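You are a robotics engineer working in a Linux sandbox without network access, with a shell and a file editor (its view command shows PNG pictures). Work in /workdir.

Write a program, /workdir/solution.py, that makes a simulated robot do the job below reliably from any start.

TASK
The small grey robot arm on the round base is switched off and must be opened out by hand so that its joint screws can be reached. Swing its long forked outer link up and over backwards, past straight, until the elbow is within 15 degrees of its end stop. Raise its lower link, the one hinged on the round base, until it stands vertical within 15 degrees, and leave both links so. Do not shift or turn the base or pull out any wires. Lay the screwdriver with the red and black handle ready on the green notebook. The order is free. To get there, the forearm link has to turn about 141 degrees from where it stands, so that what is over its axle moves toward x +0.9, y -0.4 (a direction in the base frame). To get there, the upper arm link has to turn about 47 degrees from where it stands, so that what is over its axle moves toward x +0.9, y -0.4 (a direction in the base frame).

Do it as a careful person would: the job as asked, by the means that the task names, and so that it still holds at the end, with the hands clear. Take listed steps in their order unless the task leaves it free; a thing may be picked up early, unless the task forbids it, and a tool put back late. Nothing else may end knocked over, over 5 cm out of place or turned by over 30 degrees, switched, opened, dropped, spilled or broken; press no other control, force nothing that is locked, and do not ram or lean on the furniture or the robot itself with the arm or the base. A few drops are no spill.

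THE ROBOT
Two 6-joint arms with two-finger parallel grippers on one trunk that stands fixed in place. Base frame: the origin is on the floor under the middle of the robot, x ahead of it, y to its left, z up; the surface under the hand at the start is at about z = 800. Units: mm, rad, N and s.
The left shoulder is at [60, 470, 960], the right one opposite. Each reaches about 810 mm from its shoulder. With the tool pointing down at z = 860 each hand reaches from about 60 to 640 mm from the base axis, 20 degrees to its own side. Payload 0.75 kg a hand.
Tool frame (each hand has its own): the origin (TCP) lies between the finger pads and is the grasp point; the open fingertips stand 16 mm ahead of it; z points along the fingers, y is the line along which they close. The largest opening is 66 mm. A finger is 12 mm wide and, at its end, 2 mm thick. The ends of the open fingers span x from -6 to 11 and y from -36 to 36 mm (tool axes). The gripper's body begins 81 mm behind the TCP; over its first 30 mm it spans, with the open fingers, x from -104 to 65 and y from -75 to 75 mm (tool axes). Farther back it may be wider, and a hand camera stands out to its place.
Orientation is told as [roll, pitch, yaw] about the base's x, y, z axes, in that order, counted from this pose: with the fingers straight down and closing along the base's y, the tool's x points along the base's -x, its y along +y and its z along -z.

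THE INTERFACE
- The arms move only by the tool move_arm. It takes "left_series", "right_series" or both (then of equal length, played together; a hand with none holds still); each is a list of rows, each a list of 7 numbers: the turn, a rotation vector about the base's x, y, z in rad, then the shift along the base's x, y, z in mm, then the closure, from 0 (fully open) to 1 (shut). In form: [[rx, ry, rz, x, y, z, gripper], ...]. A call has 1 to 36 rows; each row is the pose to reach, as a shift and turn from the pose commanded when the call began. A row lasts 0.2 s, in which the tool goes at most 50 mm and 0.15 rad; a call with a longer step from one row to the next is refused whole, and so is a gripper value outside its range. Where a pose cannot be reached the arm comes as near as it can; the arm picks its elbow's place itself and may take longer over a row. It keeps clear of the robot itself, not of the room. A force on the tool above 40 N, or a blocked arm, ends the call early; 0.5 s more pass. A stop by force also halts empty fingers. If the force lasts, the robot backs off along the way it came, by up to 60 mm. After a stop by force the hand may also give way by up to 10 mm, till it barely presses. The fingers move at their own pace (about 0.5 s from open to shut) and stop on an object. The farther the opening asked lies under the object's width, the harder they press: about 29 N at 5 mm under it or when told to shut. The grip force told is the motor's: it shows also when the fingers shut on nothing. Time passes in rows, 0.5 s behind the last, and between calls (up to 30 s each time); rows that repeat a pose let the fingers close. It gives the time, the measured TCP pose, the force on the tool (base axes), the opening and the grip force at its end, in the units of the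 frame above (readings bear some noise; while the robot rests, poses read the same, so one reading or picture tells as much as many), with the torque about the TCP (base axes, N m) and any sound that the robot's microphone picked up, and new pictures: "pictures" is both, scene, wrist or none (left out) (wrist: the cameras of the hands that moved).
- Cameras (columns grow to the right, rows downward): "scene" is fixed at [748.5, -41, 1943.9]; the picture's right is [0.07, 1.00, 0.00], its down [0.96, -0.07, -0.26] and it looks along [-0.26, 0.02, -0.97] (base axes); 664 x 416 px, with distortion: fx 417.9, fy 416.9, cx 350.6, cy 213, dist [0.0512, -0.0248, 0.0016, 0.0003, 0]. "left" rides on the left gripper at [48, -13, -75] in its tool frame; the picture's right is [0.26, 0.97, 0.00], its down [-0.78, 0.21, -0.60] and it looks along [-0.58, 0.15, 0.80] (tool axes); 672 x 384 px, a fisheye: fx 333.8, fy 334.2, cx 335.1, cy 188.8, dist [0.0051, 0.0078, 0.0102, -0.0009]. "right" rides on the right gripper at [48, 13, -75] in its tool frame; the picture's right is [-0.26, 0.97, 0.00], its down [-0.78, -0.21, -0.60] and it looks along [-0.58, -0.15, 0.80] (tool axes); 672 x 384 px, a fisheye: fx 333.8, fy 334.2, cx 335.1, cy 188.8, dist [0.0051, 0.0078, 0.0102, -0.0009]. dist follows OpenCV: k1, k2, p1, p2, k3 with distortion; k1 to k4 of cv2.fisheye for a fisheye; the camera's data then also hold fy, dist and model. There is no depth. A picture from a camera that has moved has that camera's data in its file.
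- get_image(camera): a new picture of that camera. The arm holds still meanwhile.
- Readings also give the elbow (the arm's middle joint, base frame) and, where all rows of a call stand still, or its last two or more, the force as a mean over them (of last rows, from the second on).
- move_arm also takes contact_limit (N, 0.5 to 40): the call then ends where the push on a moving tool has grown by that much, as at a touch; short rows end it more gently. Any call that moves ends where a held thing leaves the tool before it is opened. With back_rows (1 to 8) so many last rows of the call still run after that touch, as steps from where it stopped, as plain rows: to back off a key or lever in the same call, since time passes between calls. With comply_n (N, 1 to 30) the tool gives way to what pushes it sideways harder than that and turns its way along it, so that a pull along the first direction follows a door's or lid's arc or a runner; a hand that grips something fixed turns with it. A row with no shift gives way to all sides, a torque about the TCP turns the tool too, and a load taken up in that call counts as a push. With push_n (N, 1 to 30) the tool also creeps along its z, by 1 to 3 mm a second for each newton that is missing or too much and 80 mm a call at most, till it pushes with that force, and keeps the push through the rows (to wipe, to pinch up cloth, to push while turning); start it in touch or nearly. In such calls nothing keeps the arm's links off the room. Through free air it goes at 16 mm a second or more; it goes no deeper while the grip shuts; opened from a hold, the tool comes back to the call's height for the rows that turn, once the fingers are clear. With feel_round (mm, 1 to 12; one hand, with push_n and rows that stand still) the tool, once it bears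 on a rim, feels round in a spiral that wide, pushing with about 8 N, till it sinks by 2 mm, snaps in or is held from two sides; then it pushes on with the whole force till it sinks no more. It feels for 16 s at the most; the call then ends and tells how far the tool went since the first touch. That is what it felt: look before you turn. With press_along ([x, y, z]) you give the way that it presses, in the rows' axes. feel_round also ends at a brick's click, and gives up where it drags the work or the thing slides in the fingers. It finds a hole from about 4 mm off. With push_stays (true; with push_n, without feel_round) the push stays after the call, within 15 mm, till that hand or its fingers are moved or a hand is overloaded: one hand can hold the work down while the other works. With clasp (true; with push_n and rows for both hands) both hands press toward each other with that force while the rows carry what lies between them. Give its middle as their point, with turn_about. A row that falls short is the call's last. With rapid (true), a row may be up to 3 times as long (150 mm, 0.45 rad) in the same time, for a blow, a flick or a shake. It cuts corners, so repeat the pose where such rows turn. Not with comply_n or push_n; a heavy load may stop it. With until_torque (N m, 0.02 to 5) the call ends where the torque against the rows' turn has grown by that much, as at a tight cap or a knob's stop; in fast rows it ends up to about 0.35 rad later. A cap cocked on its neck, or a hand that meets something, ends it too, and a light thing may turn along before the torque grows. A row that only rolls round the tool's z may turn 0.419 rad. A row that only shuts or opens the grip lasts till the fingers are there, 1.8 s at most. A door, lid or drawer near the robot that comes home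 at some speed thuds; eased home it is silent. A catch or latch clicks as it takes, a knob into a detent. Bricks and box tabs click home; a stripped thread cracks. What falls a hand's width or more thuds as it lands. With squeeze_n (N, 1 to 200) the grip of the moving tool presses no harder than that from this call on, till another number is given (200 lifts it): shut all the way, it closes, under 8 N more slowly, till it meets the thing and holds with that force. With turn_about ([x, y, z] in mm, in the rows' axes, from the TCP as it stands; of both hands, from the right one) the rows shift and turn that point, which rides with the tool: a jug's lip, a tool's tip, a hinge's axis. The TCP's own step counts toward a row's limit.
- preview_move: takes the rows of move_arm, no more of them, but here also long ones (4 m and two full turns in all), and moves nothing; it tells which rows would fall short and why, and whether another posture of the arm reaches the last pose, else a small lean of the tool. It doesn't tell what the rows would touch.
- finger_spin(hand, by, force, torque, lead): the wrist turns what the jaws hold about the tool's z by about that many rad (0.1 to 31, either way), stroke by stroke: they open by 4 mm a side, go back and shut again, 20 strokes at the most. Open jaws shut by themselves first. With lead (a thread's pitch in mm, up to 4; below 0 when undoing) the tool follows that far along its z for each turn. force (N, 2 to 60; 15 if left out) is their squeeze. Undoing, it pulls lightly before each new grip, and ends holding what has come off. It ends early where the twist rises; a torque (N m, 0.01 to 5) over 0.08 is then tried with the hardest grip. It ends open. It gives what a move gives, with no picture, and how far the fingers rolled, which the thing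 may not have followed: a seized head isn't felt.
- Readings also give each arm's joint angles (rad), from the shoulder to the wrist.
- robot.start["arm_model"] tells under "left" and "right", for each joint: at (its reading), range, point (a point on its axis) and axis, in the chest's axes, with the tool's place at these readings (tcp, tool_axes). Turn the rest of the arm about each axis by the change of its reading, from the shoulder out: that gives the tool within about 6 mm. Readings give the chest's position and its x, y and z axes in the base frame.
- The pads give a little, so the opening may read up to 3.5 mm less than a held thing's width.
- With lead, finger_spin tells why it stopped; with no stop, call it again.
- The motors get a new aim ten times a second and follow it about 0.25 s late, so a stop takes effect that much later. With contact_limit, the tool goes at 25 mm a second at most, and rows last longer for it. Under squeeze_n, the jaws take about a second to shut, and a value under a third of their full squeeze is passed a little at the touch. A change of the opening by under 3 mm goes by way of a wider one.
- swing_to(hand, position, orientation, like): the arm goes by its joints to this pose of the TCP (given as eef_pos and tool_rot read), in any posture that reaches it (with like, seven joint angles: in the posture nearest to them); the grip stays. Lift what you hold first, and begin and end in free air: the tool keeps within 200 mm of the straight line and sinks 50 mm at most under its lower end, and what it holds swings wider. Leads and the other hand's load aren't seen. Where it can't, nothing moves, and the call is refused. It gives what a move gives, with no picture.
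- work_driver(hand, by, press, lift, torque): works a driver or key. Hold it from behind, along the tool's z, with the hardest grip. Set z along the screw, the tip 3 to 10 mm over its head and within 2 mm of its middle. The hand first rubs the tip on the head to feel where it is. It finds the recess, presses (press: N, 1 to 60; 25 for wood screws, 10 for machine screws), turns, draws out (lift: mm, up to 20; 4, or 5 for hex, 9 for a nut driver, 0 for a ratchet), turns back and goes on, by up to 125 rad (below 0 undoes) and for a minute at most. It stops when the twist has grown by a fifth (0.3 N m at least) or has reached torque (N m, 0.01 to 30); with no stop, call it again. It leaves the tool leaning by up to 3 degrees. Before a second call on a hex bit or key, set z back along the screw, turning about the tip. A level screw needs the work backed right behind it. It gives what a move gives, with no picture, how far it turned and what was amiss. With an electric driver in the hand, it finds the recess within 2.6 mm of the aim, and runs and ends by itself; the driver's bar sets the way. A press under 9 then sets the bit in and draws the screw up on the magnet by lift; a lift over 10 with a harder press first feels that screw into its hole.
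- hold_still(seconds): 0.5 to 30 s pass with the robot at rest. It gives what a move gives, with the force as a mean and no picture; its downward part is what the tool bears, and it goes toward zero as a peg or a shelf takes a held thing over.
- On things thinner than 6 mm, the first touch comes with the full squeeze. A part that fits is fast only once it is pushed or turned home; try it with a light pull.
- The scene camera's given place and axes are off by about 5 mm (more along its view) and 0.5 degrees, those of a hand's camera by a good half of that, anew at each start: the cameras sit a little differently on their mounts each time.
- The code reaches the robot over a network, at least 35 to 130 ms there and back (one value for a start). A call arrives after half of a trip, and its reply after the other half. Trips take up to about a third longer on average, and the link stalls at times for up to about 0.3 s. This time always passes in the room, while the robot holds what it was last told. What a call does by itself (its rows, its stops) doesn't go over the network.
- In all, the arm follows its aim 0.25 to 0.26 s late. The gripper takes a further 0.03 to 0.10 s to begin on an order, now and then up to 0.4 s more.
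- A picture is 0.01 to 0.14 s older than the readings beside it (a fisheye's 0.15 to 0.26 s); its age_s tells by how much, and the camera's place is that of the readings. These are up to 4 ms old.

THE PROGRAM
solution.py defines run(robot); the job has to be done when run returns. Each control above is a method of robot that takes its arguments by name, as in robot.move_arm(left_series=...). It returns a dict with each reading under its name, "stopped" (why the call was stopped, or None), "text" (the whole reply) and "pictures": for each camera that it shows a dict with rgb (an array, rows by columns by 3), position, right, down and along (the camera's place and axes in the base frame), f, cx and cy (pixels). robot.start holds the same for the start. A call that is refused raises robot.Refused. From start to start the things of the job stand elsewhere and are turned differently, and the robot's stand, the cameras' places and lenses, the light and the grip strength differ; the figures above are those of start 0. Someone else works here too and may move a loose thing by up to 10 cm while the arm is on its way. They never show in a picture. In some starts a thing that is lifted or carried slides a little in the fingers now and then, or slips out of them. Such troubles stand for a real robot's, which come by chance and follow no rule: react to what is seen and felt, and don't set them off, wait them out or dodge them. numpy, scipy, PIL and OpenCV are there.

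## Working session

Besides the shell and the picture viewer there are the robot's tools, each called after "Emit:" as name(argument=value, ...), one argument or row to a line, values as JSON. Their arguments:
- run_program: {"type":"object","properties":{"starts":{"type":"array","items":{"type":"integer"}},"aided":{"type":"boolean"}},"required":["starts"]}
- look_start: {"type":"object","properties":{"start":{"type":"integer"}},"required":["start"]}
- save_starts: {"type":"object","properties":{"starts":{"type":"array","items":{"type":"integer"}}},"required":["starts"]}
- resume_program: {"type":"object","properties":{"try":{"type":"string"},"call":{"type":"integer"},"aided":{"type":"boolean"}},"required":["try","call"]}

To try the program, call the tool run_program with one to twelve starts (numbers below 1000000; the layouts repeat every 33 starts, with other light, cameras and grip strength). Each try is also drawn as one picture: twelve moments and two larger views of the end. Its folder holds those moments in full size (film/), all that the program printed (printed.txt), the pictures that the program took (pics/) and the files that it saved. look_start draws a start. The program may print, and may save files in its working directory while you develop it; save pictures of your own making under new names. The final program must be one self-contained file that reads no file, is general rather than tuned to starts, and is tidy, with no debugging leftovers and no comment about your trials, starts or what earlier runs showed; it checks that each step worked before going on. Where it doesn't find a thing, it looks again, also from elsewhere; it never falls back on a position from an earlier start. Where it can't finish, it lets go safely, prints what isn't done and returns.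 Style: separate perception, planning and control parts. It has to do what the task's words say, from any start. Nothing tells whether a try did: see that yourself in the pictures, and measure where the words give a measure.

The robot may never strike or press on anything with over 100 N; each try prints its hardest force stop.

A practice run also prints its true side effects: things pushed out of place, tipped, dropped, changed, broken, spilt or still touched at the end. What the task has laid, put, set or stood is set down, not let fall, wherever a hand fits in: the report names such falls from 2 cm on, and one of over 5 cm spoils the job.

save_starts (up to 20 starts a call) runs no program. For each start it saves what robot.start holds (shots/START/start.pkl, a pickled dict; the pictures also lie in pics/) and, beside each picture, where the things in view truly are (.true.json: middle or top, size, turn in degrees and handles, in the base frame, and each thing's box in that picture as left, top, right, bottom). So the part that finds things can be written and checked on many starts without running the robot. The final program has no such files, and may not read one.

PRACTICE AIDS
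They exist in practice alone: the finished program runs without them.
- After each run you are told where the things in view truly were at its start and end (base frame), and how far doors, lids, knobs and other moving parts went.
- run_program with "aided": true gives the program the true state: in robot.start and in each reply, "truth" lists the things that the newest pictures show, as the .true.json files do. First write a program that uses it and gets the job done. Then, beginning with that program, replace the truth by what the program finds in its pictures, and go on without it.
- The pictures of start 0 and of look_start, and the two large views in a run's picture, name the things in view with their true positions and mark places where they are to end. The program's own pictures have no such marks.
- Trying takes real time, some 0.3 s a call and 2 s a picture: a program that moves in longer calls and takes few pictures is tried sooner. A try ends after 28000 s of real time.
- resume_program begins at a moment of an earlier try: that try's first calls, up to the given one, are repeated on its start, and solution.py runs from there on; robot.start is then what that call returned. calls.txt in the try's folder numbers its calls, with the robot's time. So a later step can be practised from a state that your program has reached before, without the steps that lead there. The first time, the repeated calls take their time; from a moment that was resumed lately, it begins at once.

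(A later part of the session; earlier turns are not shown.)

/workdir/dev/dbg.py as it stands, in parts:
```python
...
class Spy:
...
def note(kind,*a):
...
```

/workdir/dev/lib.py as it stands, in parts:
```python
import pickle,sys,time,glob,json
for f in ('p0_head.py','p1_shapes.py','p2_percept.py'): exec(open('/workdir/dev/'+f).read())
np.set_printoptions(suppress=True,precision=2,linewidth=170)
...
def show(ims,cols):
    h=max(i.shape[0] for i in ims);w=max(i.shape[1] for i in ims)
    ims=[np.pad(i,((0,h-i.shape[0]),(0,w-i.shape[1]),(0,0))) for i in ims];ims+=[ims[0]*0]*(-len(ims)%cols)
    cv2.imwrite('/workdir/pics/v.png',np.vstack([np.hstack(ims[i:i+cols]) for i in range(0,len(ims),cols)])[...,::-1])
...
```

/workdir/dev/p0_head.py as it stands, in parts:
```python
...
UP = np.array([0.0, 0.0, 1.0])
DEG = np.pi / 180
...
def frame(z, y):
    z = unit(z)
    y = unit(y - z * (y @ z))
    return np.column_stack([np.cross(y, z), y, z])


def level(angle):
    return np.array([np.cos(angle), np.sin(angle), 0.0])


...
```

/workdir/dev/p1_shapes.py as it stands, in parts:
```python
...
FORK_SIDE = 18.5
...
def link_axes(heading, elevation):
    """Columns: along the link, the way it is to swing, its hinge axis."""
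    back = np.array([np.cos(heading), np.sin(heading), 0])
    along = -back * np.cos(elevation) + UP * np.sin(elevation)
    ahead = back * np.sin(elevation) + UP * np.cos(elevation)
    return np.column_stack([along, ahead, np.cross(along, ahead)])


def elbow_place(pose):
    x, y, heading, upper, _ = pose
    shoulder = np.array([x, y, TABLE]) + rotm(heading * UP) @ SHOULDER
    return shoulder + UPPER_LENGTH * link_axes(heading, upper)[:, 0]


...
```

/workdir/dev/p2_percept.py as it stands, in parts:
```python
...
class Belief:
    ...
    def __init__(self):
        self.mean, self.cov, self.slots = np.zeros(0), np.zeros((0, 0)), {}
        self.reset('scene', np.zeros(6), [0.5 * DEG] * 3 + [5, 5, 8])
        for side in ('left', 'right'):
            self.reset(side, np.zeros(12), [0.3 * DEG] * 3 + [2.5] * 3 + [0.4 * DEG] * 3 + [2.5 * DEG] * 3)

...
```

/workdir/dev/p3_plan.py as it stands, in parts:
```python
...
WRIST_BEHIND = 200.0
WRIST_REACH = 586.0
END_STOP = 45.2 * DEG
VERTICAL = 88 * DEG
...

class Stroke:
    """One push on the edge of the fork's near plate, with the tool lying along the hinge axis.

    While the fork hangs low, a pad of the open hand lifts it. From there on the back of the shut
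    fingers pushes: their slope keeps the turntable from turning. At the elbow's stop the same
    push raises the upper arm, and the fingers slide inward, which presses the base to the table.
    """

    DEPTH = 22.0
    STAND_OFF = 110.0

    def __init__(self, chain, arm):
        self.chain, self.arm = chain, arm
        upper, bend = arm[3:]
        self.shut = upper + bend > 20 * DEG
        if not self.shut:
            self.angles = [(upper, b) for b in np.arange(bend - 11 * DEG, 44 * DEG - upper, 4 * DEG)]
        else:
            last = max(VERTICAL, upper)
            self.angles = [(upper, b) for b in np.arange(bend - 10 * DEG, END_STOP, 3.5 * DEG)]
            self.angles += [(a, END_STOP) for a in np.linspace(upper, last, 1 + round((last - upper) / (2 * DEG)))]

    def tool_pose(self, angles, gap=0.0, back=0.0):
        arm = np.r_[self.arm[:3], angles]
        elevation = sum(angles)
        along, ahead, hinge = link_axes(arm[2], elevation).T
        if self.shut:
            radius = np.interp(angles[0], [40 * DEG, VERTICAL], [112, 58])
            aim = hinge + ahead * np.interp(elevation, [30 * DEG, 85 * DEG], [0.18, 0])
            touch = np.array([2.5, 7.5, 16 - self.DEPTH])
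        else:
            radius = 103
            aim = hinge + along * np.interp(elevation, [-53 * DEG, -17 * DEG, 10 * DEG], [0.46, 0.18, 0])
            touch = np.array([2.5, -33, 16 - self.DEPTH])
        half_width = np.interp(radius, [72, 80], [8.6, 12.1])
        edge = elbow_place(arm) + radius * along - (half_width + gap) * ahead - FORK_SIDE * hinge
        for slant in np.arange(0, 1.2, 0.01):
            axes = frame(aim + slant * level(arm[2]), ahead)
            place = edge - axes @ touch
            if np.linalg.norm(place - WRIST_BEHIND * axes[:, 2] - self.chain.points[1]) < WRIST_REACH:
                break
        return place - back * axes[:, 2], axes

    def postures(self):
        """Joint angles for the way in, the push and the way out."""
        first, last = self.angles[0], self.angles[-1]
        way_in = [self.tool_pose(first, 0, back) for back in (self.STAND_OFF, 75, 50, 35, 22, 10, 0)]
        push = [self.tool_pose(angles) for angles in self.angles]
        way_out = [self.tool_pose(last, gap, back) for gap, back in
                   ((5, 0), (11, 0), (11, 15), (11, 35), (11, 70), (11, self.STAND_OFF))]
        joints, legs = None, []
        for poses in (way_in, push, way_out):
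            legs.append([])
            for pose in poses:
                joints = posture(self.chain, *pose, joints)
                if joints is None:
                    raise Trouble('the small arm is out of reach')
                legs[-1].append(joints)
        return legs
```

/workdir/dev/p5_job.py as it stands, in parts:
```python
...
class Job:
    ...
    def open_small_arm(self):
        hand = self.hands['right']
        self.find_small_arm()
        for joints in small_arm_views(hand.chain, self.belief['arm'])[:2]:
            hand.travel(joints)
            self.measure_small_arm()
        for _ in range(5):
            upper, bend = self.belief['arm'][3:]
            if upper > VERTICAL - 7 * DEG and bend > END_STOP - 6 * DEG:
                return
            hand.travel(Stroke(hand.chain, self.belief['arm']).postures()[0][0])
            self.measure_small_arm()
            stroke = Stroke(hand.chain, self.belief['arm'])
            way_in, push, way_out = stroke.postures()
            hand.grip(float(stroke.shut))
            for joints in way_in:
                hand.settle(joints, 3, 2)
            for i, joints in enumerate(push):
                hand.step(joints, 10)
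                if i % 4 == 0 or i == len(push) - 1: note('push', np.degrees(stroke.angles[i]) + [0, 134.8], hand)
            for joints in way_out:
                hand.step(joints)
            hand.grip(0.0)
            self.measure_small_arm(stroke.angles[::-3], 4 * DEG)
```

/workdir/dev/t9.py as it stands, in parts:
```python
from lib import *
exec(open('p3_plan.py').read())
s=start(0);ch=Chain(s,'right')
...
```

```bash
cd /workdir; tail -n 40 runs/010_*/out.txt
```

```text
==> runs/010_start18/out.txt <==
1 arm scene 0.54 [ 767.1 -294.9  -25.    43.    39.4] dq [] | 42.8 39.0 - -
6 arm right 0.53 [ 764.4 -299.1  -25.5   44.    39.3] dq [ 0.1  0.1  0.  -5.  -0.1 -4.1] | 42.8 39.0 - -
9 arm right 0.55 [ 765.7 -299.3  -25.8   43.5   39.6] dq [ 0.2  0.1  0.1 -5.2 -0.3 -4.2] | 42.8 39.0 - -
13 arm right 0.53 [ 769.7 -305.7  -26.8   43.3   38.8] dq [ 0.4  0.2 -0.  -5.9 -1.  -3.1] | 42.8 39.0 150.0 [762, -283, 824] -86.0 0
21  push [43.3 27.8] 42.8 39.0 150.0 [762, -283, 824] -86.0 0
25  push [43.3 43.8] 42.8 43.0 150.0 [762, -283, 824] -86.0 0
29  push [43.3 59.8] 42.8 59.4 149.8 [762, -283, 824] -86.0 0
33  push [43.3 75.8] 42.8 75.5 149.8 [762, -283, 824] -86.0 0
37  push [43.3 91.8] 42.9 91.3 149.8 [762, -283, 824] -86.0 0
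41  push [ 43.3 107.8] 43.0 106.6 149.7 [762, -283, 824] -86.0 0
45  push [ 43.3 123.8] 43.1 123.0 150.0 [762, -283, 824] -86.0 0
47  push [ 43.3 131.8] 43.2 130.6 150.0 [762, -283, 824] -86.0 0
55 arm right 0.60 [ 768.8 -306.4  -25.9   43.2  130.9] dq [ 0.4  0.2  0.  -6.  -1.1 -3.3] | 43.2 130.7 - -
58 arm right 0.57 [ 769.4 -306.6  -27.1   43.2  130.5] dq [ 0.4  0.2  0.  -6.  -1.2 -3.4] | 43.2 130.7 150.0 -
69  push [ 43.2 120.5] 43.2 130.7 150.0 [762, -283, 824] -86.0 0
73  push [ 43.2 134.5] 43.2 136.1 150.3 [762, -283, 824] -86.0 0
77  push [ 43.2 148.5] 43.4 150.2 149.5 [762, -283, 824] -86.0 0
81  push [ 43.2 162.5] 43.5 162.4 148.8 [762, -283, 824] -86.0 0
85  push [ 43.2 176.5] 43.7 176.5 147.7 [762, -283, 824] -86.0 0
89  push [ 47.3 180. ] 47.9 180.0 147.7 [762, -283, 824] -86.0 0
93  push [ 55.4 180. ] 56.6 180.0 147.6 [762, -283, 824] -86.0 0
97  push [ 63.6 180. ] 64.2 180.0 147.6 [762, -283, 825] -86.0 0
101  push [ 71.7 180. ] 72.9 180.0 147.7 [762, -283, 824] -86.0 0
105  push [ 79.9 180. ] 80.6 180.0 148.1 [762, -283, 824] -86.0 0
109  push [ 88. 180.] 88.9 180.0 149.5 [762, -283, 824] -85.0 0
118 arm right 0.61 [ 769.8 -307.1  -27.9   88.9  179.4] dq [ 0.4  0.2  0.  -6.  -1.2 -3.4] | 88.9 180.0 149.5 [762, -283, 824] -85.0 0

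==> runs/010_start23/out.txt <==
1 arm scene 0.63 [ 757.1 -290.6  -25.8   41.7   40.7] dq [] | 42.8 39.0 - -
6 arm right 0.49 [ 764.8 -266.4  -25.7   41.8   38.7] dq [-0.3 -0.2 -0.1  4.8 -0.7  3.8] | 42.8 39.0 - -
9 arm right 0.53 [ 765.5 -264.4  -26.    42.5   38.9] dq [-0.3 -0.1  0.   5.3 -0.5  4.3] | 42.8 39.0 - -
13 arm right 0.54 [ 761.4 -258.6  -24.8   42.6   39.2] dq [-0.5 -0.1  0.1  6.1 -0.   2.8] | 42.8 39.0 150.0 [762, -283, 824] -86.0 0
22  push [42.6 28.2] 42.8 39.0 150.0 [762, -283, 824] -86.0 0
26  push [42.6 44.2] 42.8 41.8 150.0 [762, -283, 824] -86.0 0
30  push [42.6 60.2] 42.8 58.6 149.9 [762, -283, 824] -86.0 0
34  push [42.6 76.2] 42.8 74.2 149.9 [762, -283, 824] -86.0 0
38  push [42.6 92.2] 42.9 91.8 149.9 [762, -283, 824] -86.0 0
42  push [ 42.6 108.2] 43.0 108.1 149.9 [762, -283, 824] -86.0 0
46  push [ 42.6 124.2] 43.2 123.9 150.4 [762, -283, 824] -86.0 0
49  push [ 42.6 136.2] 43.3 136.5 150.7 [762, -283, 824] -86.0 0
57 arm right 0.56 [ 758.6 -257.3  -23.1   42.6  136.7] dq [-0.6 -0.1 -0.   6.5  0.1  2.4] | 43.3 136.7 150.7 -
60 arm right 0.57 [ 758.7 -257.1  -23.8   42.9  136.6] dq [-0.6 -0.1 -0.   6.4  0.   2.5] | 43.3 136.7 150.7 [762, -283, 824] -86.0 0
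70  push [ 42.9 126.6] 43.3 136.7 150.7 [762, -283, 824] -86.0 0
74  push [ 42.9 140.6] 43.3 143.2 150.7 [762, -283, 824] -86.0 0
78  push [ 42.9 154.6] 43.5 156.6 150.4 [762, -283, 824] -86.0 0
82  push [ 42.9 168.6] 43.6 170.9 149.8 [762, -283, 824] -86.0 0
86  push [ 42.9 180. ] 44.7 180.0 149.8 [762, -283, 825] -86.0 0
90  push [ 50.7 180. ] 53.3 180.0 149.7 [762, -283, 824] -86.0 0
94  push [ 58.6 180. ] 61.5 180.0 149.7 [762, -283, 824] -86.0 0
98  push [ 66.4 180. ] 69.2 180.0 149.8 [762, -283, 824] -86.0 0
102  push [ 74.3 180. ] 77.5 180.0 150.1 [762, -283, 824] -86.0 0
106  push [ 82.1 180. ] 84.5 180.0 150.6 [763, -284, 824] -85.0 0
109  push [ 88. 180.] 91.1 180.0 151.0 [763, -284, 824] -85.0 0
118 arm right 0.56 [ 758.7 -257.2  -24.4   90.3  179.1] dq [-0.6 -0.  -0.   6.6 -0.   2.5] | 91.1 180.0 151.0 -

==> runs/010_start25/out.txt <==
1 arm scene 0.63 [ 770.3 -388.7  -25.    41.7   40.3] dq [] | 42.8 39.0 - -
6 arm right 0.61 [ 762.4 -385.2  -25.4   42.7   39. ] dq [-0.   0.1  0.  -0.2 -0.9  0.2] | 42.8 39.0 - -
9 arm right 0.60 [ 762.2 -384.2  -25.7   42.6   39.2] dq [-0.   0.1 -0.  -0.1 -0.7  0.4] | 42.8 39.0 - -
13 arm right 0.60 [ 763.  -385.7  -25.8   42.5   39. ] dq [ 0.   0.1 -0.  -0.3 -0.8  0.6] | 42.8 39.0 150.0 [762, -383, 824] -86.0 0
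21  push [42.5 28. ] 42.8 39.0 150.0 [762, -383, 824] -86.0 0
25  push [42.5 44. ] 42.8 42.8 150.0 [762, -383, 824] -86.0 0
29  push [42.5 60. ] 42.8 59.6 149.9 [762, -383, 824] -86.0 0
33  push [42.5 76. ] 42.8 75.7 149.8 [762, -383, 824] -86.0 0
37  push [42.5 92. ] 42.9 91.0 149.8 [762, -383, 824] -86.0 0
41  push [ 42.5 108. ] 43.0 107.4 149.7 [762, -383, 824] -86.0 0
45  push [ 42.5 124. ] 43.1 121.5 149.8 [762, -383, 824] -86.0 0
48  push [ 42.5 136. ] 43.2 133.9 150.0 [762, -383, 824] -86.0 0
56 arm right 0.63 [ 763.6 -385.9  -25.1   43.2  134.1] dq [ 0.   0.1 -0.  -0.3 -0.9  0.6] | 43.2 134.3 - -
59 arm right 0.63 [ 763.8 -385.5  -25.7   42.9  134.2] dq [ 0.   0.1 -0.  -0.3 -0.9  0.5] | 43.2 134.3 150.0 -
68  push [ 42.9 124.2] 43.2 134.3 150.0 [762, -383, 824] -86.0 0
72  push [ 42.9 138.2] 43.2 138.9 150.0 [762, -383, 824] -86.0 0
76  push [ 42.9 152.2] 43.3 152.9 149.8 [762, -383, 824] -86.0 0
80  push [ 42.9 166.2] 43.4 167.0 149.5 [762, -383, 824] -86.0 0
84  push [ 42.9 180. ] 43.8 180.0 149.4 [762, -383, 824] -86.0 0
88  push [ 50.8 180. ] 51.6 180.0 149.4 [762, -383, 824] -86.0 0
92  push [ 58.6 180. ] 59.1 180.0 149.4 [762, -383, 824] -86.0 0
96  push [ 66.5 180. ] 67.3 180.0 149.5 [762, -383, 824] -86.0 0
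100  push [ 74.3 180. ] 76.0 180.0 149.6 [762, -383, 824] -86.0 0
104  push [ 82.1 180. ] 83.4 180.0 150.3 [762, -383, 824] -86.0 0
107  push [ 88. 180.] 90.3 180.0 150.4 [762, -383, 824] -86.0 0
116 arm right 0.68 [ 763.8 -385.3  -26.    90.4  179.3] dq [ 0.   0.1 -0.  -0.3 -0.9  0.5] | 90.4 180.0 150.4 [762, -383, 824] -86.0 0

==> runs/010_start7/out.txt <==
1 arm scene 0.59 [ 758.8 -246.   -26.2   42.4   42. ] dq [] | 42.8 39.0 - -
5 arm right 0.57 [ 762.6 -228.7  -26.    42.2   39. ] dq [-0.2 -0.1 -0.1  2.5 -0.5  2.5] | 42.8 39.0 - -
8 arm right 0.57 [ 761.7 -228.3  -26.4   42.5   39.1] dq [-0.2 -0.2 -0.1  2.6 -0.2  2.8] | 42.8 39.0 - -
12 arm right 0.61 [ 759.4 -224.3  -25.6   42.5   39.1] dq [-0.4 -0.1 -0.1  3.1  0.   1.7] | 42.8 39.0 150.0 [762, -233, 824] -86.0 0
20  push [42.5 28.1] 42.8 39.0 150.0 [762, -233, 824] -86.0 0
24  push [42.5 44.1] 42.8 42.7 150.0 [762, -233, 824] -86.0 0
28  push [42.5 60.1] 42.8 59.7 149.9 [762, -233, 824] -86.0 0
32  push [42.5 76.1] 42.8 75.7 149.6 [762, -233, 824] -86.0 0
36  push [42.5 92.1] 43.0 90.5 149.7 [762, -233, 824] -86.0 0
40  push [ 42.5 108.1] 43.1 105.3 149.9 [762, -233, 824] -86.0 0
44  push [ 42.5 124.1] 43.2 121.6 150.2 [762, -233, 824] -86.0 0
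47  push [ 42.5 136.1] 43.3 134.2 150.2 [762, -233, 824] -86.0 0
55 arm right 0.64 [ 759.8 -224.6  -24.6   43.3  134.3] dq [-0.4 -0.1 -0.1  3.2  0.   1.6] | 43.3 134.3 150.2 -
58 arm right 0.61 [ 759.8 -224.3  -25.2   43.3  134.2] dq [-0.4 -0.1 -0.1  3.2  0.   1.6] | 43.3 134.3 150.2 [762, -233, 824] -86.0 0
68  push [ 43.3 124.2] 43.3 134.3 150.2 [762, -233, 824] -86.0 0
72  push [ 43.3 138.2] 43.3 139.6 150.1 [762, -233, 824] -86.0 0
76  push [ 43.3 152.2] 43.4 153.8 149.6 [762, -233, 824] -86.0 0
80  push [ 43.3 166.2] 43.6 166.8 149.4 [762, -233, 824] -86.0 0
84  push [ 43.3 180. ] 43.8 180.0 148.7 [762, -233, 825] -86.0 0
88  push [ 51.4 180. ] 51.8 180.0 148.6 [762, -233, 825] -86.0 1
92  push [ 59.5 180. ] 59.1 180.0 148.6 [762, -233, 825] -86.0 1
96  push [ 67.7 180. ] 68.7 180.0 148.8 [762, -233, 824] -86.0 0
100  push [ 75.8 180. ] 77.7 180.0 149.8 [762, -233, 824] -85.0 0
104  push [ 83.9 180. ] 82.6 180.0 149.8 [766, -238, 824] -80.0 0
106  push [ 88. 180.] 86.4 180.0 149.9 [766, -238, 824] -80.0 0
115 arm right 0.62 [ 762.1 -226.   -23.2   87.9  177.9] dq [-0.4 -0.1 -0.1  3.3  0.1  1.6] | 86.9 180.0 149.9 [766, -238, 824] -80.0 0
```

```bash
cd /workdir/dev; python3 - <<'E'
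s=open('p3_plan.py').read()
a=s.index('class Stroke:')
s=s[:a]+'''class Stroke:
    """One push on the edge of the fork's near plate, with the tool lying along the hinge axis.

    While the fork hangs low, a pad of the open hand lifts it. From there on the back of the shut
    fingers pushes: their slope keeps the turntable from turning. At the elbow's stop the same
    push raises the upper arm, and the fingers slide inward, which presses the base to the table.
    The last part, near the end of the hand's reach, is pushed on the fork's narrow waist.
    """

    DEPTH = 22.0
    STAND_OFF = 110.0

    def __init__(self, chain, arm):
        self.chain, self.arm = chain, arm
        upper, bend = arm[3:]
        self.shut = upper + bend > 20 * DEG
        self.waist = upper > (VAR['sw']-6) * DEG and bend > END_STOP - 6 * DEG
        if not self.shut:
            self.angles = [(upper, b) for b in np.arange(bend - 11 * DEG, 44 * DEG - upper, 4 * DEG)]
        else:
            last = max(upper, VERTICAL if self.waist else VAR['sw'] * DEG)
            self.angles = [(upper, b) for b in np.arange(bend - (16 if self.waist else 10) * DEG, END_STOP, 3.5 * DEG)]
            self.angles += [(a, END_STOP) for a in np.linspace(upper, last, 1 + round((last - upper) / (2 * DEG)))]

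    def tool_pose(self, angles, gap=0.0, back=0.0):
        arm = np.r_[self.arm[:3], angles]
        elevation = sum(angles)
        along, ahead, hinge = link_axes(arm[2], elevation).T
        if self.shut:
            radius = (np.interp(angles[0], [self.arm[3], VERTICAL], VAR['r']) if self.waist else
                      np.interp(angles[0], [43 * DEG, 66 * DEG], [114, 96]))
            aim = hinge + ahead * np.interp(elevation, [30 * DEG, 85 * DEG], [0.2, 0.08])
            touch = np.array([2.5, 7.5, 16 - self.DEPTH])
        else:
            radius = 103
            aim = hinge + along * np.interp(elevation, [-53 * DEG, -17 * DEG, 10 * DEG], [0.46, 0.18, 0])
            touch = np.array([2.5, -33, 16 - self.DEPTH])
        half_width = 8.6 if self.waist else 12.1
        edge = elbow_place(arm) + radius * along - (half_width + gap) * ahead - FORK_SIDE * hinge
        for slant in np.arange(0, 1.2, 0.01):
            axes = frame(aim + slant * (level(arm[2])+VAR['z']*UP), ahead)
            place = edge - axes @ touch
            if np.linalg.norm(place - WRIST_BEHIND * axes[:, 2] - self.chain.points[1]) < WRIST_REACH:
                break
        return place - back * axes[:, 2], axes

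'''+s[s.index('    def postures(self):'):]
open('p3_plan.py','w').write(s)
s=open('p2_percept.py').read()
s=s.replace("[0.4 * DEG] * 3 + [2.5 * DEG] * 3","[1.2 * DEG, 0.6 * DEG, 0.6 * DEG] + [3 * DEG] * 3")
open('p2_percept.py','w').write(s)
E
cat > ex9.py <<'E'
import os
VAR={7:dict(sw=66,r=(62,46),z=0),13:dict(sw=66,r=(62,46),z=.3),17:dict(sw=50,r=(64,42),z=0),40:dict(sw=66,r=(56,54),z=.3),46:dict(sw=66,r=(62,46),z=0),50:dict(sw=72,r=(60,44),z=.15)}[int(os.getcwd().split('start')[-1])]
def run(robot):
    note('var',VAR)
    job=Job(Spy(robot));job.open_small_arm()
E
sed -i 's/if i % 4 == 0 or i == len(push) - 1: note/if stroke.angles[i][0] > 48 * DEG and (len(push) - 1 - i) % 3 == 0: note/' p5_job.py
cat p0_head.py p1_shapes.py p2_percept.py p3_plan.py p4_control.py p5_job.py dbg.py ex9.py > ../solution.py
cat > t10.py <<'E'
from lib import *
ims=[]
for st in(7,18):
    s,mean,cov,slots,log,T=pickle.load(open(f'../runs/010_start{st}/log.pkl','rb'))
    ims+=[p['rgb'][::-1,::-1] for p,q in log[:4]]
print(T['cross screwdriver'],T['notebook'])
show(ims,2)
E
python3 t10.py
```

```text
{'name': 'cross screwdriver', 'centre': [310.0, -188.0, 815.0], 'size': [204.0, 34.0, 31.0], 'yaw': -173.0, 'tilt': 0, 'foot_top_z': [800.0, 831.0], 'handles': [[366.0, -181.0, 815.0]], 'n': 141} {'name': 'notebook', 'centre': [321.0, 181.0, 806.0], 'size': [155.0, 210.0, 13.0], 'yaw': 159.0, 'tilt': 0, 'foot_top_z': [800.0, 813.0], 'n': 141}
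```

Emit:
run_program(
  starts=[7,13,17,40,46,50],
  aided=true,
)

```text
start 7: the program ran to its end; ended at 136 s after 144 calls; force stops 0; side effects: none; picture: runs/011_start7/film.png
truly, at the start (base frame, mm): forearm link middle [696.0, -201.0, 938.0], turned to 39.0 degrees (shut 0.0, open 180.0); upper arm link middle [742.0, -226.0, 903.0], turned to 42.8 degrees (shut 15.0, open 165.0); cross screwdriver middle [348.0, -114.0, 815.0], turned 122.0 degrees; notebook middle [370.0, 219.0, 806.0], turned 128.0 degrees; usb stick middle [552.0, 444.0, 804.0], turned -110.0 degrees; square usb plug middle [515.0, -232.0, 806.0], turned -90.0 degrees
truly, at the end (base frame, mm): forearm link middle [780.0, -242.0, 990.0], turned to 180.0 degrees (shut 0.0, open 180.0); upper arm link middle [776.0, -242.0, 920.0], turned to 87.4 degrees (shut 15.0, open 165.0); cross screwdriver middle [348.0, -114.0, 815.0], turned 122.0 degrees; notebook middle [370.0, 219.0, 806.0], turned 128.0 degrees; elbow servo lead middle [768.0, -263.0, 924.0]; shoulder servo lead middle [787.0, -313.0, 870.0]; red jumper wire middle [732.0, -329.0, 845.0]; brown jumper wire middle [732.0, -328.0, 843.0]; red power wire middle [723.0, -370.0, 830.0]; arm turntable middle [775.0, -222.0, 862.0], turned to 148.6 degrees (shut 0.0, open 180.0); green link wire middle [718.0, -393.0, 819.0]; base servo lead middle [802.0, -345.0, 833.0]; second shoulder servo lead middle [831.0, -273.0, 856.0]; controller board middle [667.0, -333.0, 807.0], turned -87.0 degrees; board socket middle [630.0, -324.0, 809.0], slid to -0.0 (shut 0.0, open 0.0); breadboard middle [703.0, -389.0, 804.0], turned -82.0 degrees
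truly, parts that move: forearm link turns from 0 (shut) to 180 (open) degrees: 39 at the start, 39 to 180 on the way, 180 at the end; upper arm link turns from 15 (shut) to 165 (open) degrees: 42.8 at the start, 42.8 to 87.4 on the way, 87.4 at the end; board socket slides from 0 (shut) to 0 (open) mm: -0 at the start, -0 to -0 on the way, -0 at the end; reset button slides from 0 (shut) to 1 (open) mm: -0 at the start, -0 to -0 on the way, -0 at the end; arm turntable turns from 0 (shut) to 180 (open) degrees: 150 at the start, 147.7 to 150.7 on the way, 148.6 at the end; right arrow key slides from 0 (shut) to 2 (open) mm: -0 at the start, -0 to -0 on the way, -0 at the end; end key slides from 0 (shut) to 2 (open) mm: -0 at the start, -0 to -0 on the way, -0 at the end; down arrow key slides from 0 (shut) to 2 (open) mm: -0 at the start, -0 to -0 on the way, -0 at the end

start 13: the program ran to its end; ended at 137 s after 143 calls; force stops 0; side effects: none; picture: runs/011_start13/film.png
truly, at the start (base frame, mm): forearm link middle [696.0, -201.0, 938.0], turned to 39.0 degrees (shut 0.0, open 180.0); upper arm link middle [742.0, -226.0, 903.0], turned to 42.8 degrees (shut 15.0, open 165.0); cross screwdriver middle [305.0, -183.0, 815.0], turned 13.0 degrees; notebook middle [321.0, 92.0, 806.0], turned -151.0 degrees; square usb plug middle [515.0, -232.0, 806.0], turned -90.0 degrees; usb stick middle [552.0, 444.0, 804.0], turned -110.0 degrees
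truly, at the end (base frame, mm): forearm link middle [784.0, -243.0, 990.0], turned to 180.0 degrees (shut 0.0, open 180.0); upper arm link middle [778.0, -243.0, 920.0], turned to 89.3 degrees (shut 15.0, open 165.0); cross screwdriver middle [305.0, -183.0, 815.0], turned 13.0 degrees; notebook middle [321.0, 92.0, 806.0], turned -151.0 degrees; elbow servo lead middle [770.0, -264.0, 924.0]; shoulder servo lead middle [789.0, -313.0, 869.0]; red jumper wire middle [733.0, -330.0, 845.0]; brown jumper wire middle [733.0, -329.0, 843.0]; red power wire middle [723.0, -371.0, 830.0]; arm turntable middle [775.0, -222.0, 862.0], turned to 150.5 degrees (shut 0.0, open 180.0); green link wire middle [718.0, -394.0, 819.0]; green link wire middle [717.0, -414.0, 822.0]; base servo lead middle [802.0, -346.0, 833.0]; second shoulder servo lead middle [830.0, -272.0, 856.0]; controller board middle [668.0, -333.0, 807.0], turned -87.0 degrees; breadboard middle [704.0, -390.0, 804.0], turned -83.0 degrees
truly, parts that move: forearm link turns from 0 (shut) to 180 (open) degrees: 39 at the start, 39 to 180 on the way, 180 at the end; upper arm link turns from 15 (shut) to 165 (open) degrees: 42.8 at the start, 42.8 to 89.3 on the way, 89.3 at the end; board socket slides from 0 (shut) to 0 (open) mm: -0 at the start, -0 to -0 on the way, -0 at the end; arm turntable turns from 0 (shut) to 180 (open) degrees: 150 at the start, 149.2 to 150.5 on the way, 150.5 at the end; reset button slides from 0 (shut) to 1 (open) mm: -0 at the start, -0 to -0 on the way, -0 at the end; right arrow key slides from 0 (shut) to 2 (open) mm: -0 at the start, -0 to -0 on the way, -0 at the end; end key slides from 0 (shut) to 2 (open) mm: -0 at the start, -0 to -0 on the way, -0 at the end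; down arrow key slides from 0 (shut) to 2 (open) mm: -0 at the start, -0 to -0 on the way, -0 at the end

start 17: the program ran to its end; ended at 133 s after 142 calls; force stops 0; side effects: none; picture: runs/011_start17/film.png
truly, at the start (base frame, mm): forearm link middle [696.0, -201.0, 938.0], turned to 39.0 degrees (shut 0.0, open 180.0); upper arm link middle [742.0, -226.0, 903.0], turned to 42.8 degrees (shut 15.0, open 165.0); cross screwdriver middle [367.0, -198.0, 815.0], turned -111.0 degrees; notebook middle [346.0, 237.0, 806.0], turned -119.0 degrees; square usb plug middle [515.0, -232.0, 806.0], turned -90.0 degrees; usb stick middle [552.0, 444.0, 804.0], turned -110.0 degrees
truly, at the end (base frame, mm): forearm link middle [786.0, -244.0, 990.0], turned to 180.0 degrees (shut 0.0, open 180.0); upper arm link middle [779.0, -243.0, 920.0], turned to 90.5 degrees (shut 15.0, open 165.0); cross screwdriver middle [367.0, -198.0, 815.0], turned -111.0 degrees; notebook middle [346.0, 237.0, 806.0], turned -119.0 degrees; elbow servo lead middle [772.0, -265.0, 924.0]; shoulder servo lead middle [789.0, -313.0, 869.0]; red jumper wire middle [733.0, -330.0, 845.0]; brown jumper wire middle [733.0, -329.0, 843.0]; red power wire middle [723.0, -371.0, 830.0]; arm turntable middle [775.0, -222.0, 862.0], turned to 150.6 degrees (shut 0.0, open 180.0); base servo lead middle [802.0, -346.0, 833.0]; second shoulder servo lead middle [830.0, -271.0, 856.0]; controller board middle [668.0, -333.0, 807.0], turned -87.0 degrees; breadboard middle [703.0, -390.0, 804.0], turned -83.0 degrees; small robot arm middle [762.0, -233.0, 824.0], turned -86.0 degrees; supply rocker switch middle [946.0, -417.0, 937.0], turned to 11.0 degrees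 (shut -11.0, open 11.0)
truly, parts that move: forearm link turns from 0 (shut) to 180 (open) degrees: 39 at the start, 39 to 180 on the way, 180 at the end; upper arm link turns from 15 (shut) to 165 (open) degrees: 42.8 at the start, 42.8 to 90.5 on the way, 90.5 at the end; board socket slides from 0 (shut) to 0 (open) mm: -0 at the start, -0 to -0 on the way, -0 at the end; arm turntable turns from 0 (shut) to 180 (open) degrees: 150 at the start, 148.8 to 150.6 on the way, 150.6 at the end; reset button slides from 0 (shut) to 1 (open) mm: -0 at the start, -0 to -0 on the way, -0 at the end; right arrow key slides from 0 (shut) to 2 (open) mm: -0 at the start, -0 to -0 on the way, -0 at the end; end key slides from 0 (shut) to 2 (open) mm: -0 at the start, -0 to -0 on the way, -0 at the end; down arrow key slides from 0 (shut) to 2 (open) mm: -0 at the start, -0 to -0 on the way, -0 at the end

start 40: the program ran to its end; ended at 134 s after 142 calls; force stops 0; side effects: none; picture: runs/011_start40/film.png
truly, at the start (base frame, mm): forearm link middle [696.0, -201.0, 938.0], turned to 39.0 degrees (shut 0.0, open 180.0); upper arm link middle [742.0, -226.0, 903.0], turned to 42.8 degrees (shut 15.0, open 165.0); cross screwdriver middle [348.0, -114.0, 815.0], turned 122.0 degrees; notebook middle [370.0, 219.0, 806.0], turned 128.0 degrees; square usb plug middle [515.0, -232.0, 806.0], turned -90.0 degrees; usb stick middle [552.0, 444.0, 804.0], turned -110.0 degrees
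truly, at the end (base frame, mm): forearm link middle [783.0, -242.0, 990.0], turned to 180.0 degrees (shut 0.0, open 180.0); upper arm link middle [778.0, -242.0, 920.0], turned to 89.0 degrees (shut 15.0, open 165.0); cross screwdriver middle [348.0, -114.0, 815.0], turned 122.0 degrees; notebook middle [370.0, 219.0, 806.0], turned 128.0 degrees; elbow servo lead middle [771.0, -264.0, 924.0]; shoulder servo lead middle [789.0, -313.0, 869.0]; red jumper wire middle [733.0, -330.0, 845.0]; red power wire middle [723.0, -371.0, 830.0]; arm turntable middle [774.0, -222.0, 862.0], turned to 151.3 degrees (shut 0.0, open 180.0); base servo lead middle [802.0, -346.0, 833.0]; second shoulder servo lead middle [830.0, -271.0, 856.0]; green link wire middle [761.0, -381.0, 819.0]; controller board middle [667.0, -333.0, 807.0], turned -87.0 degrees; shoulder servo plug middle [779.0, -384.0, 817.0], turned -83.0 degrees; breadboard middle [703.0, -390.0, 804.0], turned -83.0 degrees; small robot arm middle [762.0, -233.0, 824.0], turned -86.0 degrees
truly, parts that move: forearm link turns from 0 (shut) to 180 (open) degrees: 39 at the start, 39 to 180 on the way, 180 at the end; upper arm link turns from 15 (shut) to 165 (open) degrees: 42.8 at the start, 42.8 to 89 on the way, 89 at the end; arm turntable turns from 0 (shut) to 180 (open) degrees: 150 at the start, 149.5 to 151.3 on the way, 151.3 at the end; board socket slides from 0 (shut) to 0 (open) mm: -0 at the start, -0 to -0 on the way, -0 at the end; reset button slides from 0 (shut) to 1 (open) mm: -0 at the start, -0 to -0 on the way, -0 at the end; right arrow key slides from 0 (shut) to 2 (open) mm: -0 at the start, -0 to -0 on the way, -0 at the end; end key slides from 0 (shut) to 2 (open) mm: -0 at the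 start, -0 to -0 on the way, -0 at the end; down arrow key slides from 0 (shut) to 2 (open) mm: -0 at the start, -0 to -0 on the way, -0 at the end

start 46: the program ran to its end; ended at 137 s after 141 calls; force stops 0; side effects: none; picture: runs/011_start46/film.png
truly, at the start (base frame, mm): forearm link middle [696.0, -201.0, 938.0], turned to 39.0 degrees (shut 0.0, open 180.0); upper arm link middle [742.0, -226.0, 903.0], turned to 42.8 degrees (shut 15.0, open 165.0); cross screwdriver middle [305.0, -183.0, 815.0], turned 14.0 degrees; notebook middle [321.0, 92.0, 806.0], turned -151.0 degrees; square usb plug middle [515.0, -232.0, 806.0], turned -90.0 degrees; usb stick middle [552.0, 444.0, 804.0], turned -110.0 degrees
truly, at the end (base frame, mm): forearm link middle [784.0, -243.0, 990.0], turned to 180.0 degrees (shut 0.0, open 180.0); upper arm link middle [778.0, -243.0, 920.0], turned to 89.3 degrees (shut 15.0, open 165.0); cross screwdriver middle [305.0, -183.0, 815.0], turned 14.0 degrees; notebook middle [321.0, 92.0, 806.0], turned -151.0 degrees; elbow servo lead middle [770.0, -264.0, 924.0]; shoulder servo lead middle [788.0, -313.0, 870.0]; red jumper wire middle [733.0, -330.0, 845.0]; brown jumper wire middle [732.0, -328.0, 843.0]; red power wire middle [723.0, -370.0, 830.0]; arm turntable middle [775.0, -222.0, 862.0], turned to 149.3 degrees (shut 0.0, open 180.0); base servo lead middle [802.0, -345.0, 833.0]; green link wire middle [716.0, -413.0, 822.0]; second shoulder servo lead middle [831.0, -272.0, 856.0]; controller board middle [667.0, -333.0, 807.0], turned -87.0 degrees; breadboard middle [703.0, -389.0, 804.0], turned -83.0 degrees; small robot arm middle [762.0, -233.0, 824.0], turned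 -86.0 degrees
truly, parts that move: forearm link turns from 0 (shut) to 180 (open) degrees: 39 at the start, 39 to 180 on the way, 180 at the end; upper arm link turns from 15 (shut) to 165 (open) degrees: 42.8 at the start, 42.8 to 89.3 on the way, 89.3 at the end; board socket slides from 0 (shut) to 0 (open) mm: -0 at the start, -0 to -0 on the way, -0 at the end; arm turntable turns from 0 (shut) to 180 (open) degrees: 150 at the start, 148.5 to 150.5 on the way, 149.3 at the end; reset button slides from 0 (shut) to 1 (open) mm: -0 at the start, -0 to -0 on the way, -0 at the end; right arrow key slides from 0 (shut) to 2 (open) mm: -0 at the start, -0 to -0 on the way, -0 at the end; end key slides from 0 (shut) to 2 (open) mm: -0 at the start, -0 to -0 on the way, -0 at the end; down arrow key slides from 0 (shut) to 2 (open) mm: -0 at the start, -0 to -0 on the way, -0 at the end

start 50: the program ran to its end; ended at 139 s after 142 calls; force stops 0; side effects: none; picture: runs/011_start50/film.png
truly, at the start (base frame, mm): forearm link middle [696.0, -201.0, 938.0], turned to 39.0 degrees (shut 0.0, open 180.0); upper arm link middle [742.0, -226.0, 903.0], turned to 42.8 degrees (shut 15.0, open 165.0); cross screwdriver middle [367.0, -198.0, 815.0], turned -111.0 degrees; notebook middle [346.0, 237.0, 806.0], turned -119.0 degrees; square usb plug middle [515.0, -232.0, 806.0], turned -90.0 degrees; usb stick middle [552.0, 444.0, 804.0], turned -110.0 degrees
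truly, at the end (base frame, mm): forearm link middle [787.0, -244.0, 990.0], turned to 180.0 degrees (shut 0.0, open 180.0); upper arm link middle [779.0, -243.0, 920.0], turned to 91.1 degrees (shut 15.0, open 165.0); cross screwdriver middle [367.0, -198.0, 815.0], turned -111.0 degrees; notebook middle [346.0, 237.0, 806.0], turned -119.0 degrees; elbow servo lead middle [773.0, -265.0, 924.0]; shoulder servo lead middle [789.0, -313.0, 869.0]; red jumper wire middle [733.0, -330.0, 845.0]; brown jumper wire middle [733.0, -328.0, 843.0]; red power wire middle [723.0, -371.0, 830.0]; arm turntable middle [774.0, -222.0, 862.0], turned to 151.8 degrees (shut 0.0, open 180.0); green link wire middle [718.0, -394.0, 819.0]; base servo lead middle [802.0, -345.0, 833.0]; green link wire middle [716.0, -413.0, 822.0]; second shoulder servo lead middle [830.0, -270.0, 856.0]; controller board middle [667.0, -333.0, 807.0], turned -87.0 degrees; board socket middle [631.0, -324.0, 809.0], slid to -0.0 (shut 0.0, open 0.0)
truly, parts that move: forearm link turns from 0 (shut) to 180 (open) degrees: 39 at the start, 39 to 180 on the way, 180 at the end; upper arm link turns from 15 (shut) to 165 (open) degrees: 42.8 at the start, 42.8 to 91.1 on the way, 91.1 at the end; board socket slides from 0 (shut) to 0 (open) mm: -0 at the start, -0 to -0 on the way, -0 at the end; arm turntable turns from 0 (shut) to 180 (open) degrees: 150 at the start, 149.6 to 151.8 on the way, 151.8 at the end; reset button slides from 0 (shut) to 1 (open) mm: -0 at the start, -0 to -0 on the way, -0 at the end; right arrow key slides from 0 (shut) to 2 (open) mm: -0 at the start, -0 to -0 on the way, -0 at the end; end key slides from 0 (shut) to 2 (open) mm: -0 at the start, -0 to -0 on the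 way, -0 at the end; down arrow key slides from 0 (shut) to 2 (open) mm: -0 at the start, -0 to -0 on the way, -0 at the end
```

```bash
cd /workdir; for f in runs/011_*/out.txt; do echo $f; grep -E 'var|push|!!' $f; tail -1 $f; done
```

```text
runs/011_start13/out.txt
None var {'sw': 66, 'r': (62, 46), 'z': 0.3}
90  push [ 53.6 180. ] 54.7 180.0 149.2 [762, -233, 824] -86.0 0
93  push [ 59.8 180. ] 60.8 180.0 149.2 [762, -233, 824] -86.0 0
96  push [ 66. 180.] 67.1 180.0 149.2 [762, -233, 824] -86.0 0
119  push [ 67.2 163.7] 67.1 180.0 149.2 [762, -233, 824] -86.0 0
122  push [ 67.2 174.2] 67.1 180.0 149.2 [762, -233, 824] -86.0 0
125  push [ 69.3 180. ] 69.9 180.0 149.3 [762, -233, 824] -86.0 0
128  push [ 75.5 180. ] 77.1 180.0 149.7 [762, -233, 824] -86.0 0
131  push [ 81.8 180. ] 82.8 180.0 149.8 [762, -233, 824] -86.0 0
134  push [ 88. 180.] 89.3 180.0 150.5 [762, -233, 824] -86.0 0
143 arm right 0.63 [ 761.1 -224.1  -26.1   89.4  179.3] dq [-0.7  0.1 -0.2  3.5 -0.1 -2.4] | 89.3 180.0 150.5 -
runs/011_start17/out.txt
None var {'sw': 50, 'r': (64, 42), 'z': 0}
89  push [ 50. 180.] 51.2 180.0 149.0 [762, -233, 824] -86.0 0
112  push [ 51.4 170.6] 51.4 180.0 149.0 [762, -233, 824] -86.0 0
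115  push [ 51.4 180. ] 51.8 180.0 149.0 [762, -233, 825] -86.0 1
118  push [ 57.5 180. ] 58.2 180.0 148.9 [762, -233, 824] -86.0 0
121  push [ 63.6 180. ] 64.4 180.0 148.9 [762, -233, 824] -86.0 0
124  push [ 69.7 180. ] 70.5 180.0 149.0 [762, -233, 824] -86.0 0
127  push [ 75.8 180. ] 77.0 180.0 149.8 [762, -233, 824] -86.0 0
130  push [ 81.9 180. ] 83.4 180.0 150.3 [762, -233, 824] -86.0 0
133  push [ 88. 180.] 89.8 180.0 150.6 [762, -233, 824] -86.0 0
142 arm right 0.62 [ 765.4 -239.1  -27.3   90.5  179.1] dq [-0.4  0.2 -0.1  0.  -0.3 -2.1] | 90.5 180.0 150.6 [762, -233, 824] -86.0 0
runs/011_start40/out.txt
None var {'sw': 66, 'r': (56, 54), 'z': 0.3}
89  push [ 48.7 180. ] 50.5 180.0 149.6 [762, -233, 824] -86.0 0
92  push [ 54.5 180. ] 55.9 180.0 149.6 [762, -233, 824] -86.0 0
95  push [ 60.2 180. ] 61.6 180.0 149.6 [762, -233, 824] -86.0 0
98  push [ 66. 180.] 68.8 180.0 149.6 [762, -233, 824] -86.0 0
121  push [ 69.4 170.9] 69.6 180.0 149.6 [762, -233, 824] -86.0 0
124  push [ 69.4 180. ] 70.7 180.0 149.7 [762, -233, 824] -86.0 0
127  push [ 75.6 180. ] 76.6 180.0 149.8 [762, -233, 824] -86.0 0
130  push [ 81.8 180. ] 82.9 180.0 150.7 [762, -233, 824] -86.0 0
133  push [ 88. 180.] 88.6 180.0 151.2 [762, -233, 824] -86.0 0
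142 arm right 0.68 [ 763.7 -222.7  -25.8   89.   179.1] dq [-0.5  0.2 -0.4  3.4  0.   1.1] | 89.0 180.0 151.3 [762, -233, 824] -86.0 0
runs/011_start46/out.txt
None var {'sw': 66, 'r': (62, 46), 'z': 0}
90  push [ 53.5 180. ] 55.3 180.0 148.5 [762, -233, 824] -86.0 0
93  push [ 59.8 180. ] 61.6 180.0 148.5 [762, -233, 824] -86.0 0
96  push [ 66. 180.] 67.7 180.0 148.5 [762, -233, 824] -86.0 0
117  push [ 67.8 163.7] 67.8 180.0 148.6 [762, -233, 824] -86.0 0
120  push [ 67.8 174.2] 67.8 180.0 148.6 [762, -233, 824] -86.0 0
123  push [ 69.9 180. ] 71.0 180.0 148.6 [762, -233, 824] -86.0 0
126  push [ 75.9 180. ] 77.8 180.0 148.7 [762, -233, 824] -86.0 0
129  push [ 82. 180.] 84.1 180.0 148.9 [762, -233, 824] -86.0 0
132  push [ 88. 180.] 89.3 180.0 149.3 [762, -233, 824] -86.0 0
141 arm right 0.64 [ 763.4 -225.6  -27.2   89.3  179.2] dq [-0.8  0.1 -0.2  3.6 -0.2 -2.3] | 89.3 180.0 149.3 -
runs/011_start50/out.txt
None var {'sw': 72, 'r': (60, 44), 'z': 0.15}
90  push [ 53.4 180. ] 54.3 180.0 149.6 [762, -233, 824] -86.0 0
93  push [ 59.6 180. ] 61.0 180.0 149.6 [762, -233, 824] -86.0 0
96  push [ 65.8 180. ] 67.1 180.0 149.7 [762, -233, 824] -86.0 0
99  push [ 72. 180.] 72.6 180.0 149.7 [762, -233, 824] -86.0 0
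121  push [ 72.6 167.4] 72.7 180.0 149.7 [762, -233, 824] -86.0 0
124  push [ 72.6 177.9] 74.1 180.0 149.8 [762, -233, 824] -86.0 0
127  push [ 76.4 180. ] 77.0 180.0 149.9 [762, -233, 824] -86.0 0
130  push [ 82.2 180. ] 84.4 180.0 150.6 [762, -233, 824] -86.0 0
133  push [ 88. 180.] 90.8 180.0 151.8 [762, -233, 824] -86.0 0
142 arm right 0.65 [ 764.2 -234.9  -26.    91.2  179. ] dq [-0.1  0.1 -0.1 -0.  -0.3 -1.9] | 91.1 180.0 151.8 -
runs/011_start7/out.txt
None var {'sw': 66, 'r': (62, 46), 'z': 0}
91  push [ 53.5 180. ] 54.5 180.0 147.7 [762, -233, 824] -86.0 0
94  push [ 59.7 180. ] 60.0 180.0 147.7 [762, -233, 825] -86.0 0
97  push [ 66. 180.] 67.9 180.0 147.7 [762, -233, 824] -86.0 0
120  push [ 68.2 163.7] 68.2 180.0 147.7 [762, -233, 824] -86.0 0
123  push [ 68.2 174.2] 68.2 180.0 147.7 [762, -233, 824] -86.0 0
126  push [ 70.2 180. ] 70.6 180.0 147.7 [762, -233, 824] -86.0 0
129  push [ 76.1 180. ] 78.0 180.0 148.2 [762, -233, 824] -86.0 0
132  push [ 82.1 180. ] 83.7 180.0 148.3 [762, -233, 824] -86.0 0
135  push [ 88. 180.] 87.4 180.0 148.6 [762, -233, 824] -86.0 0
144 arm right 0.66 [ 765.  -234.1  -28.5   87.4  179.2] dq [-1.2  0.2 -0.3  3.3  0.1  1.4] | 87.4 180.0 148.6 -
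```

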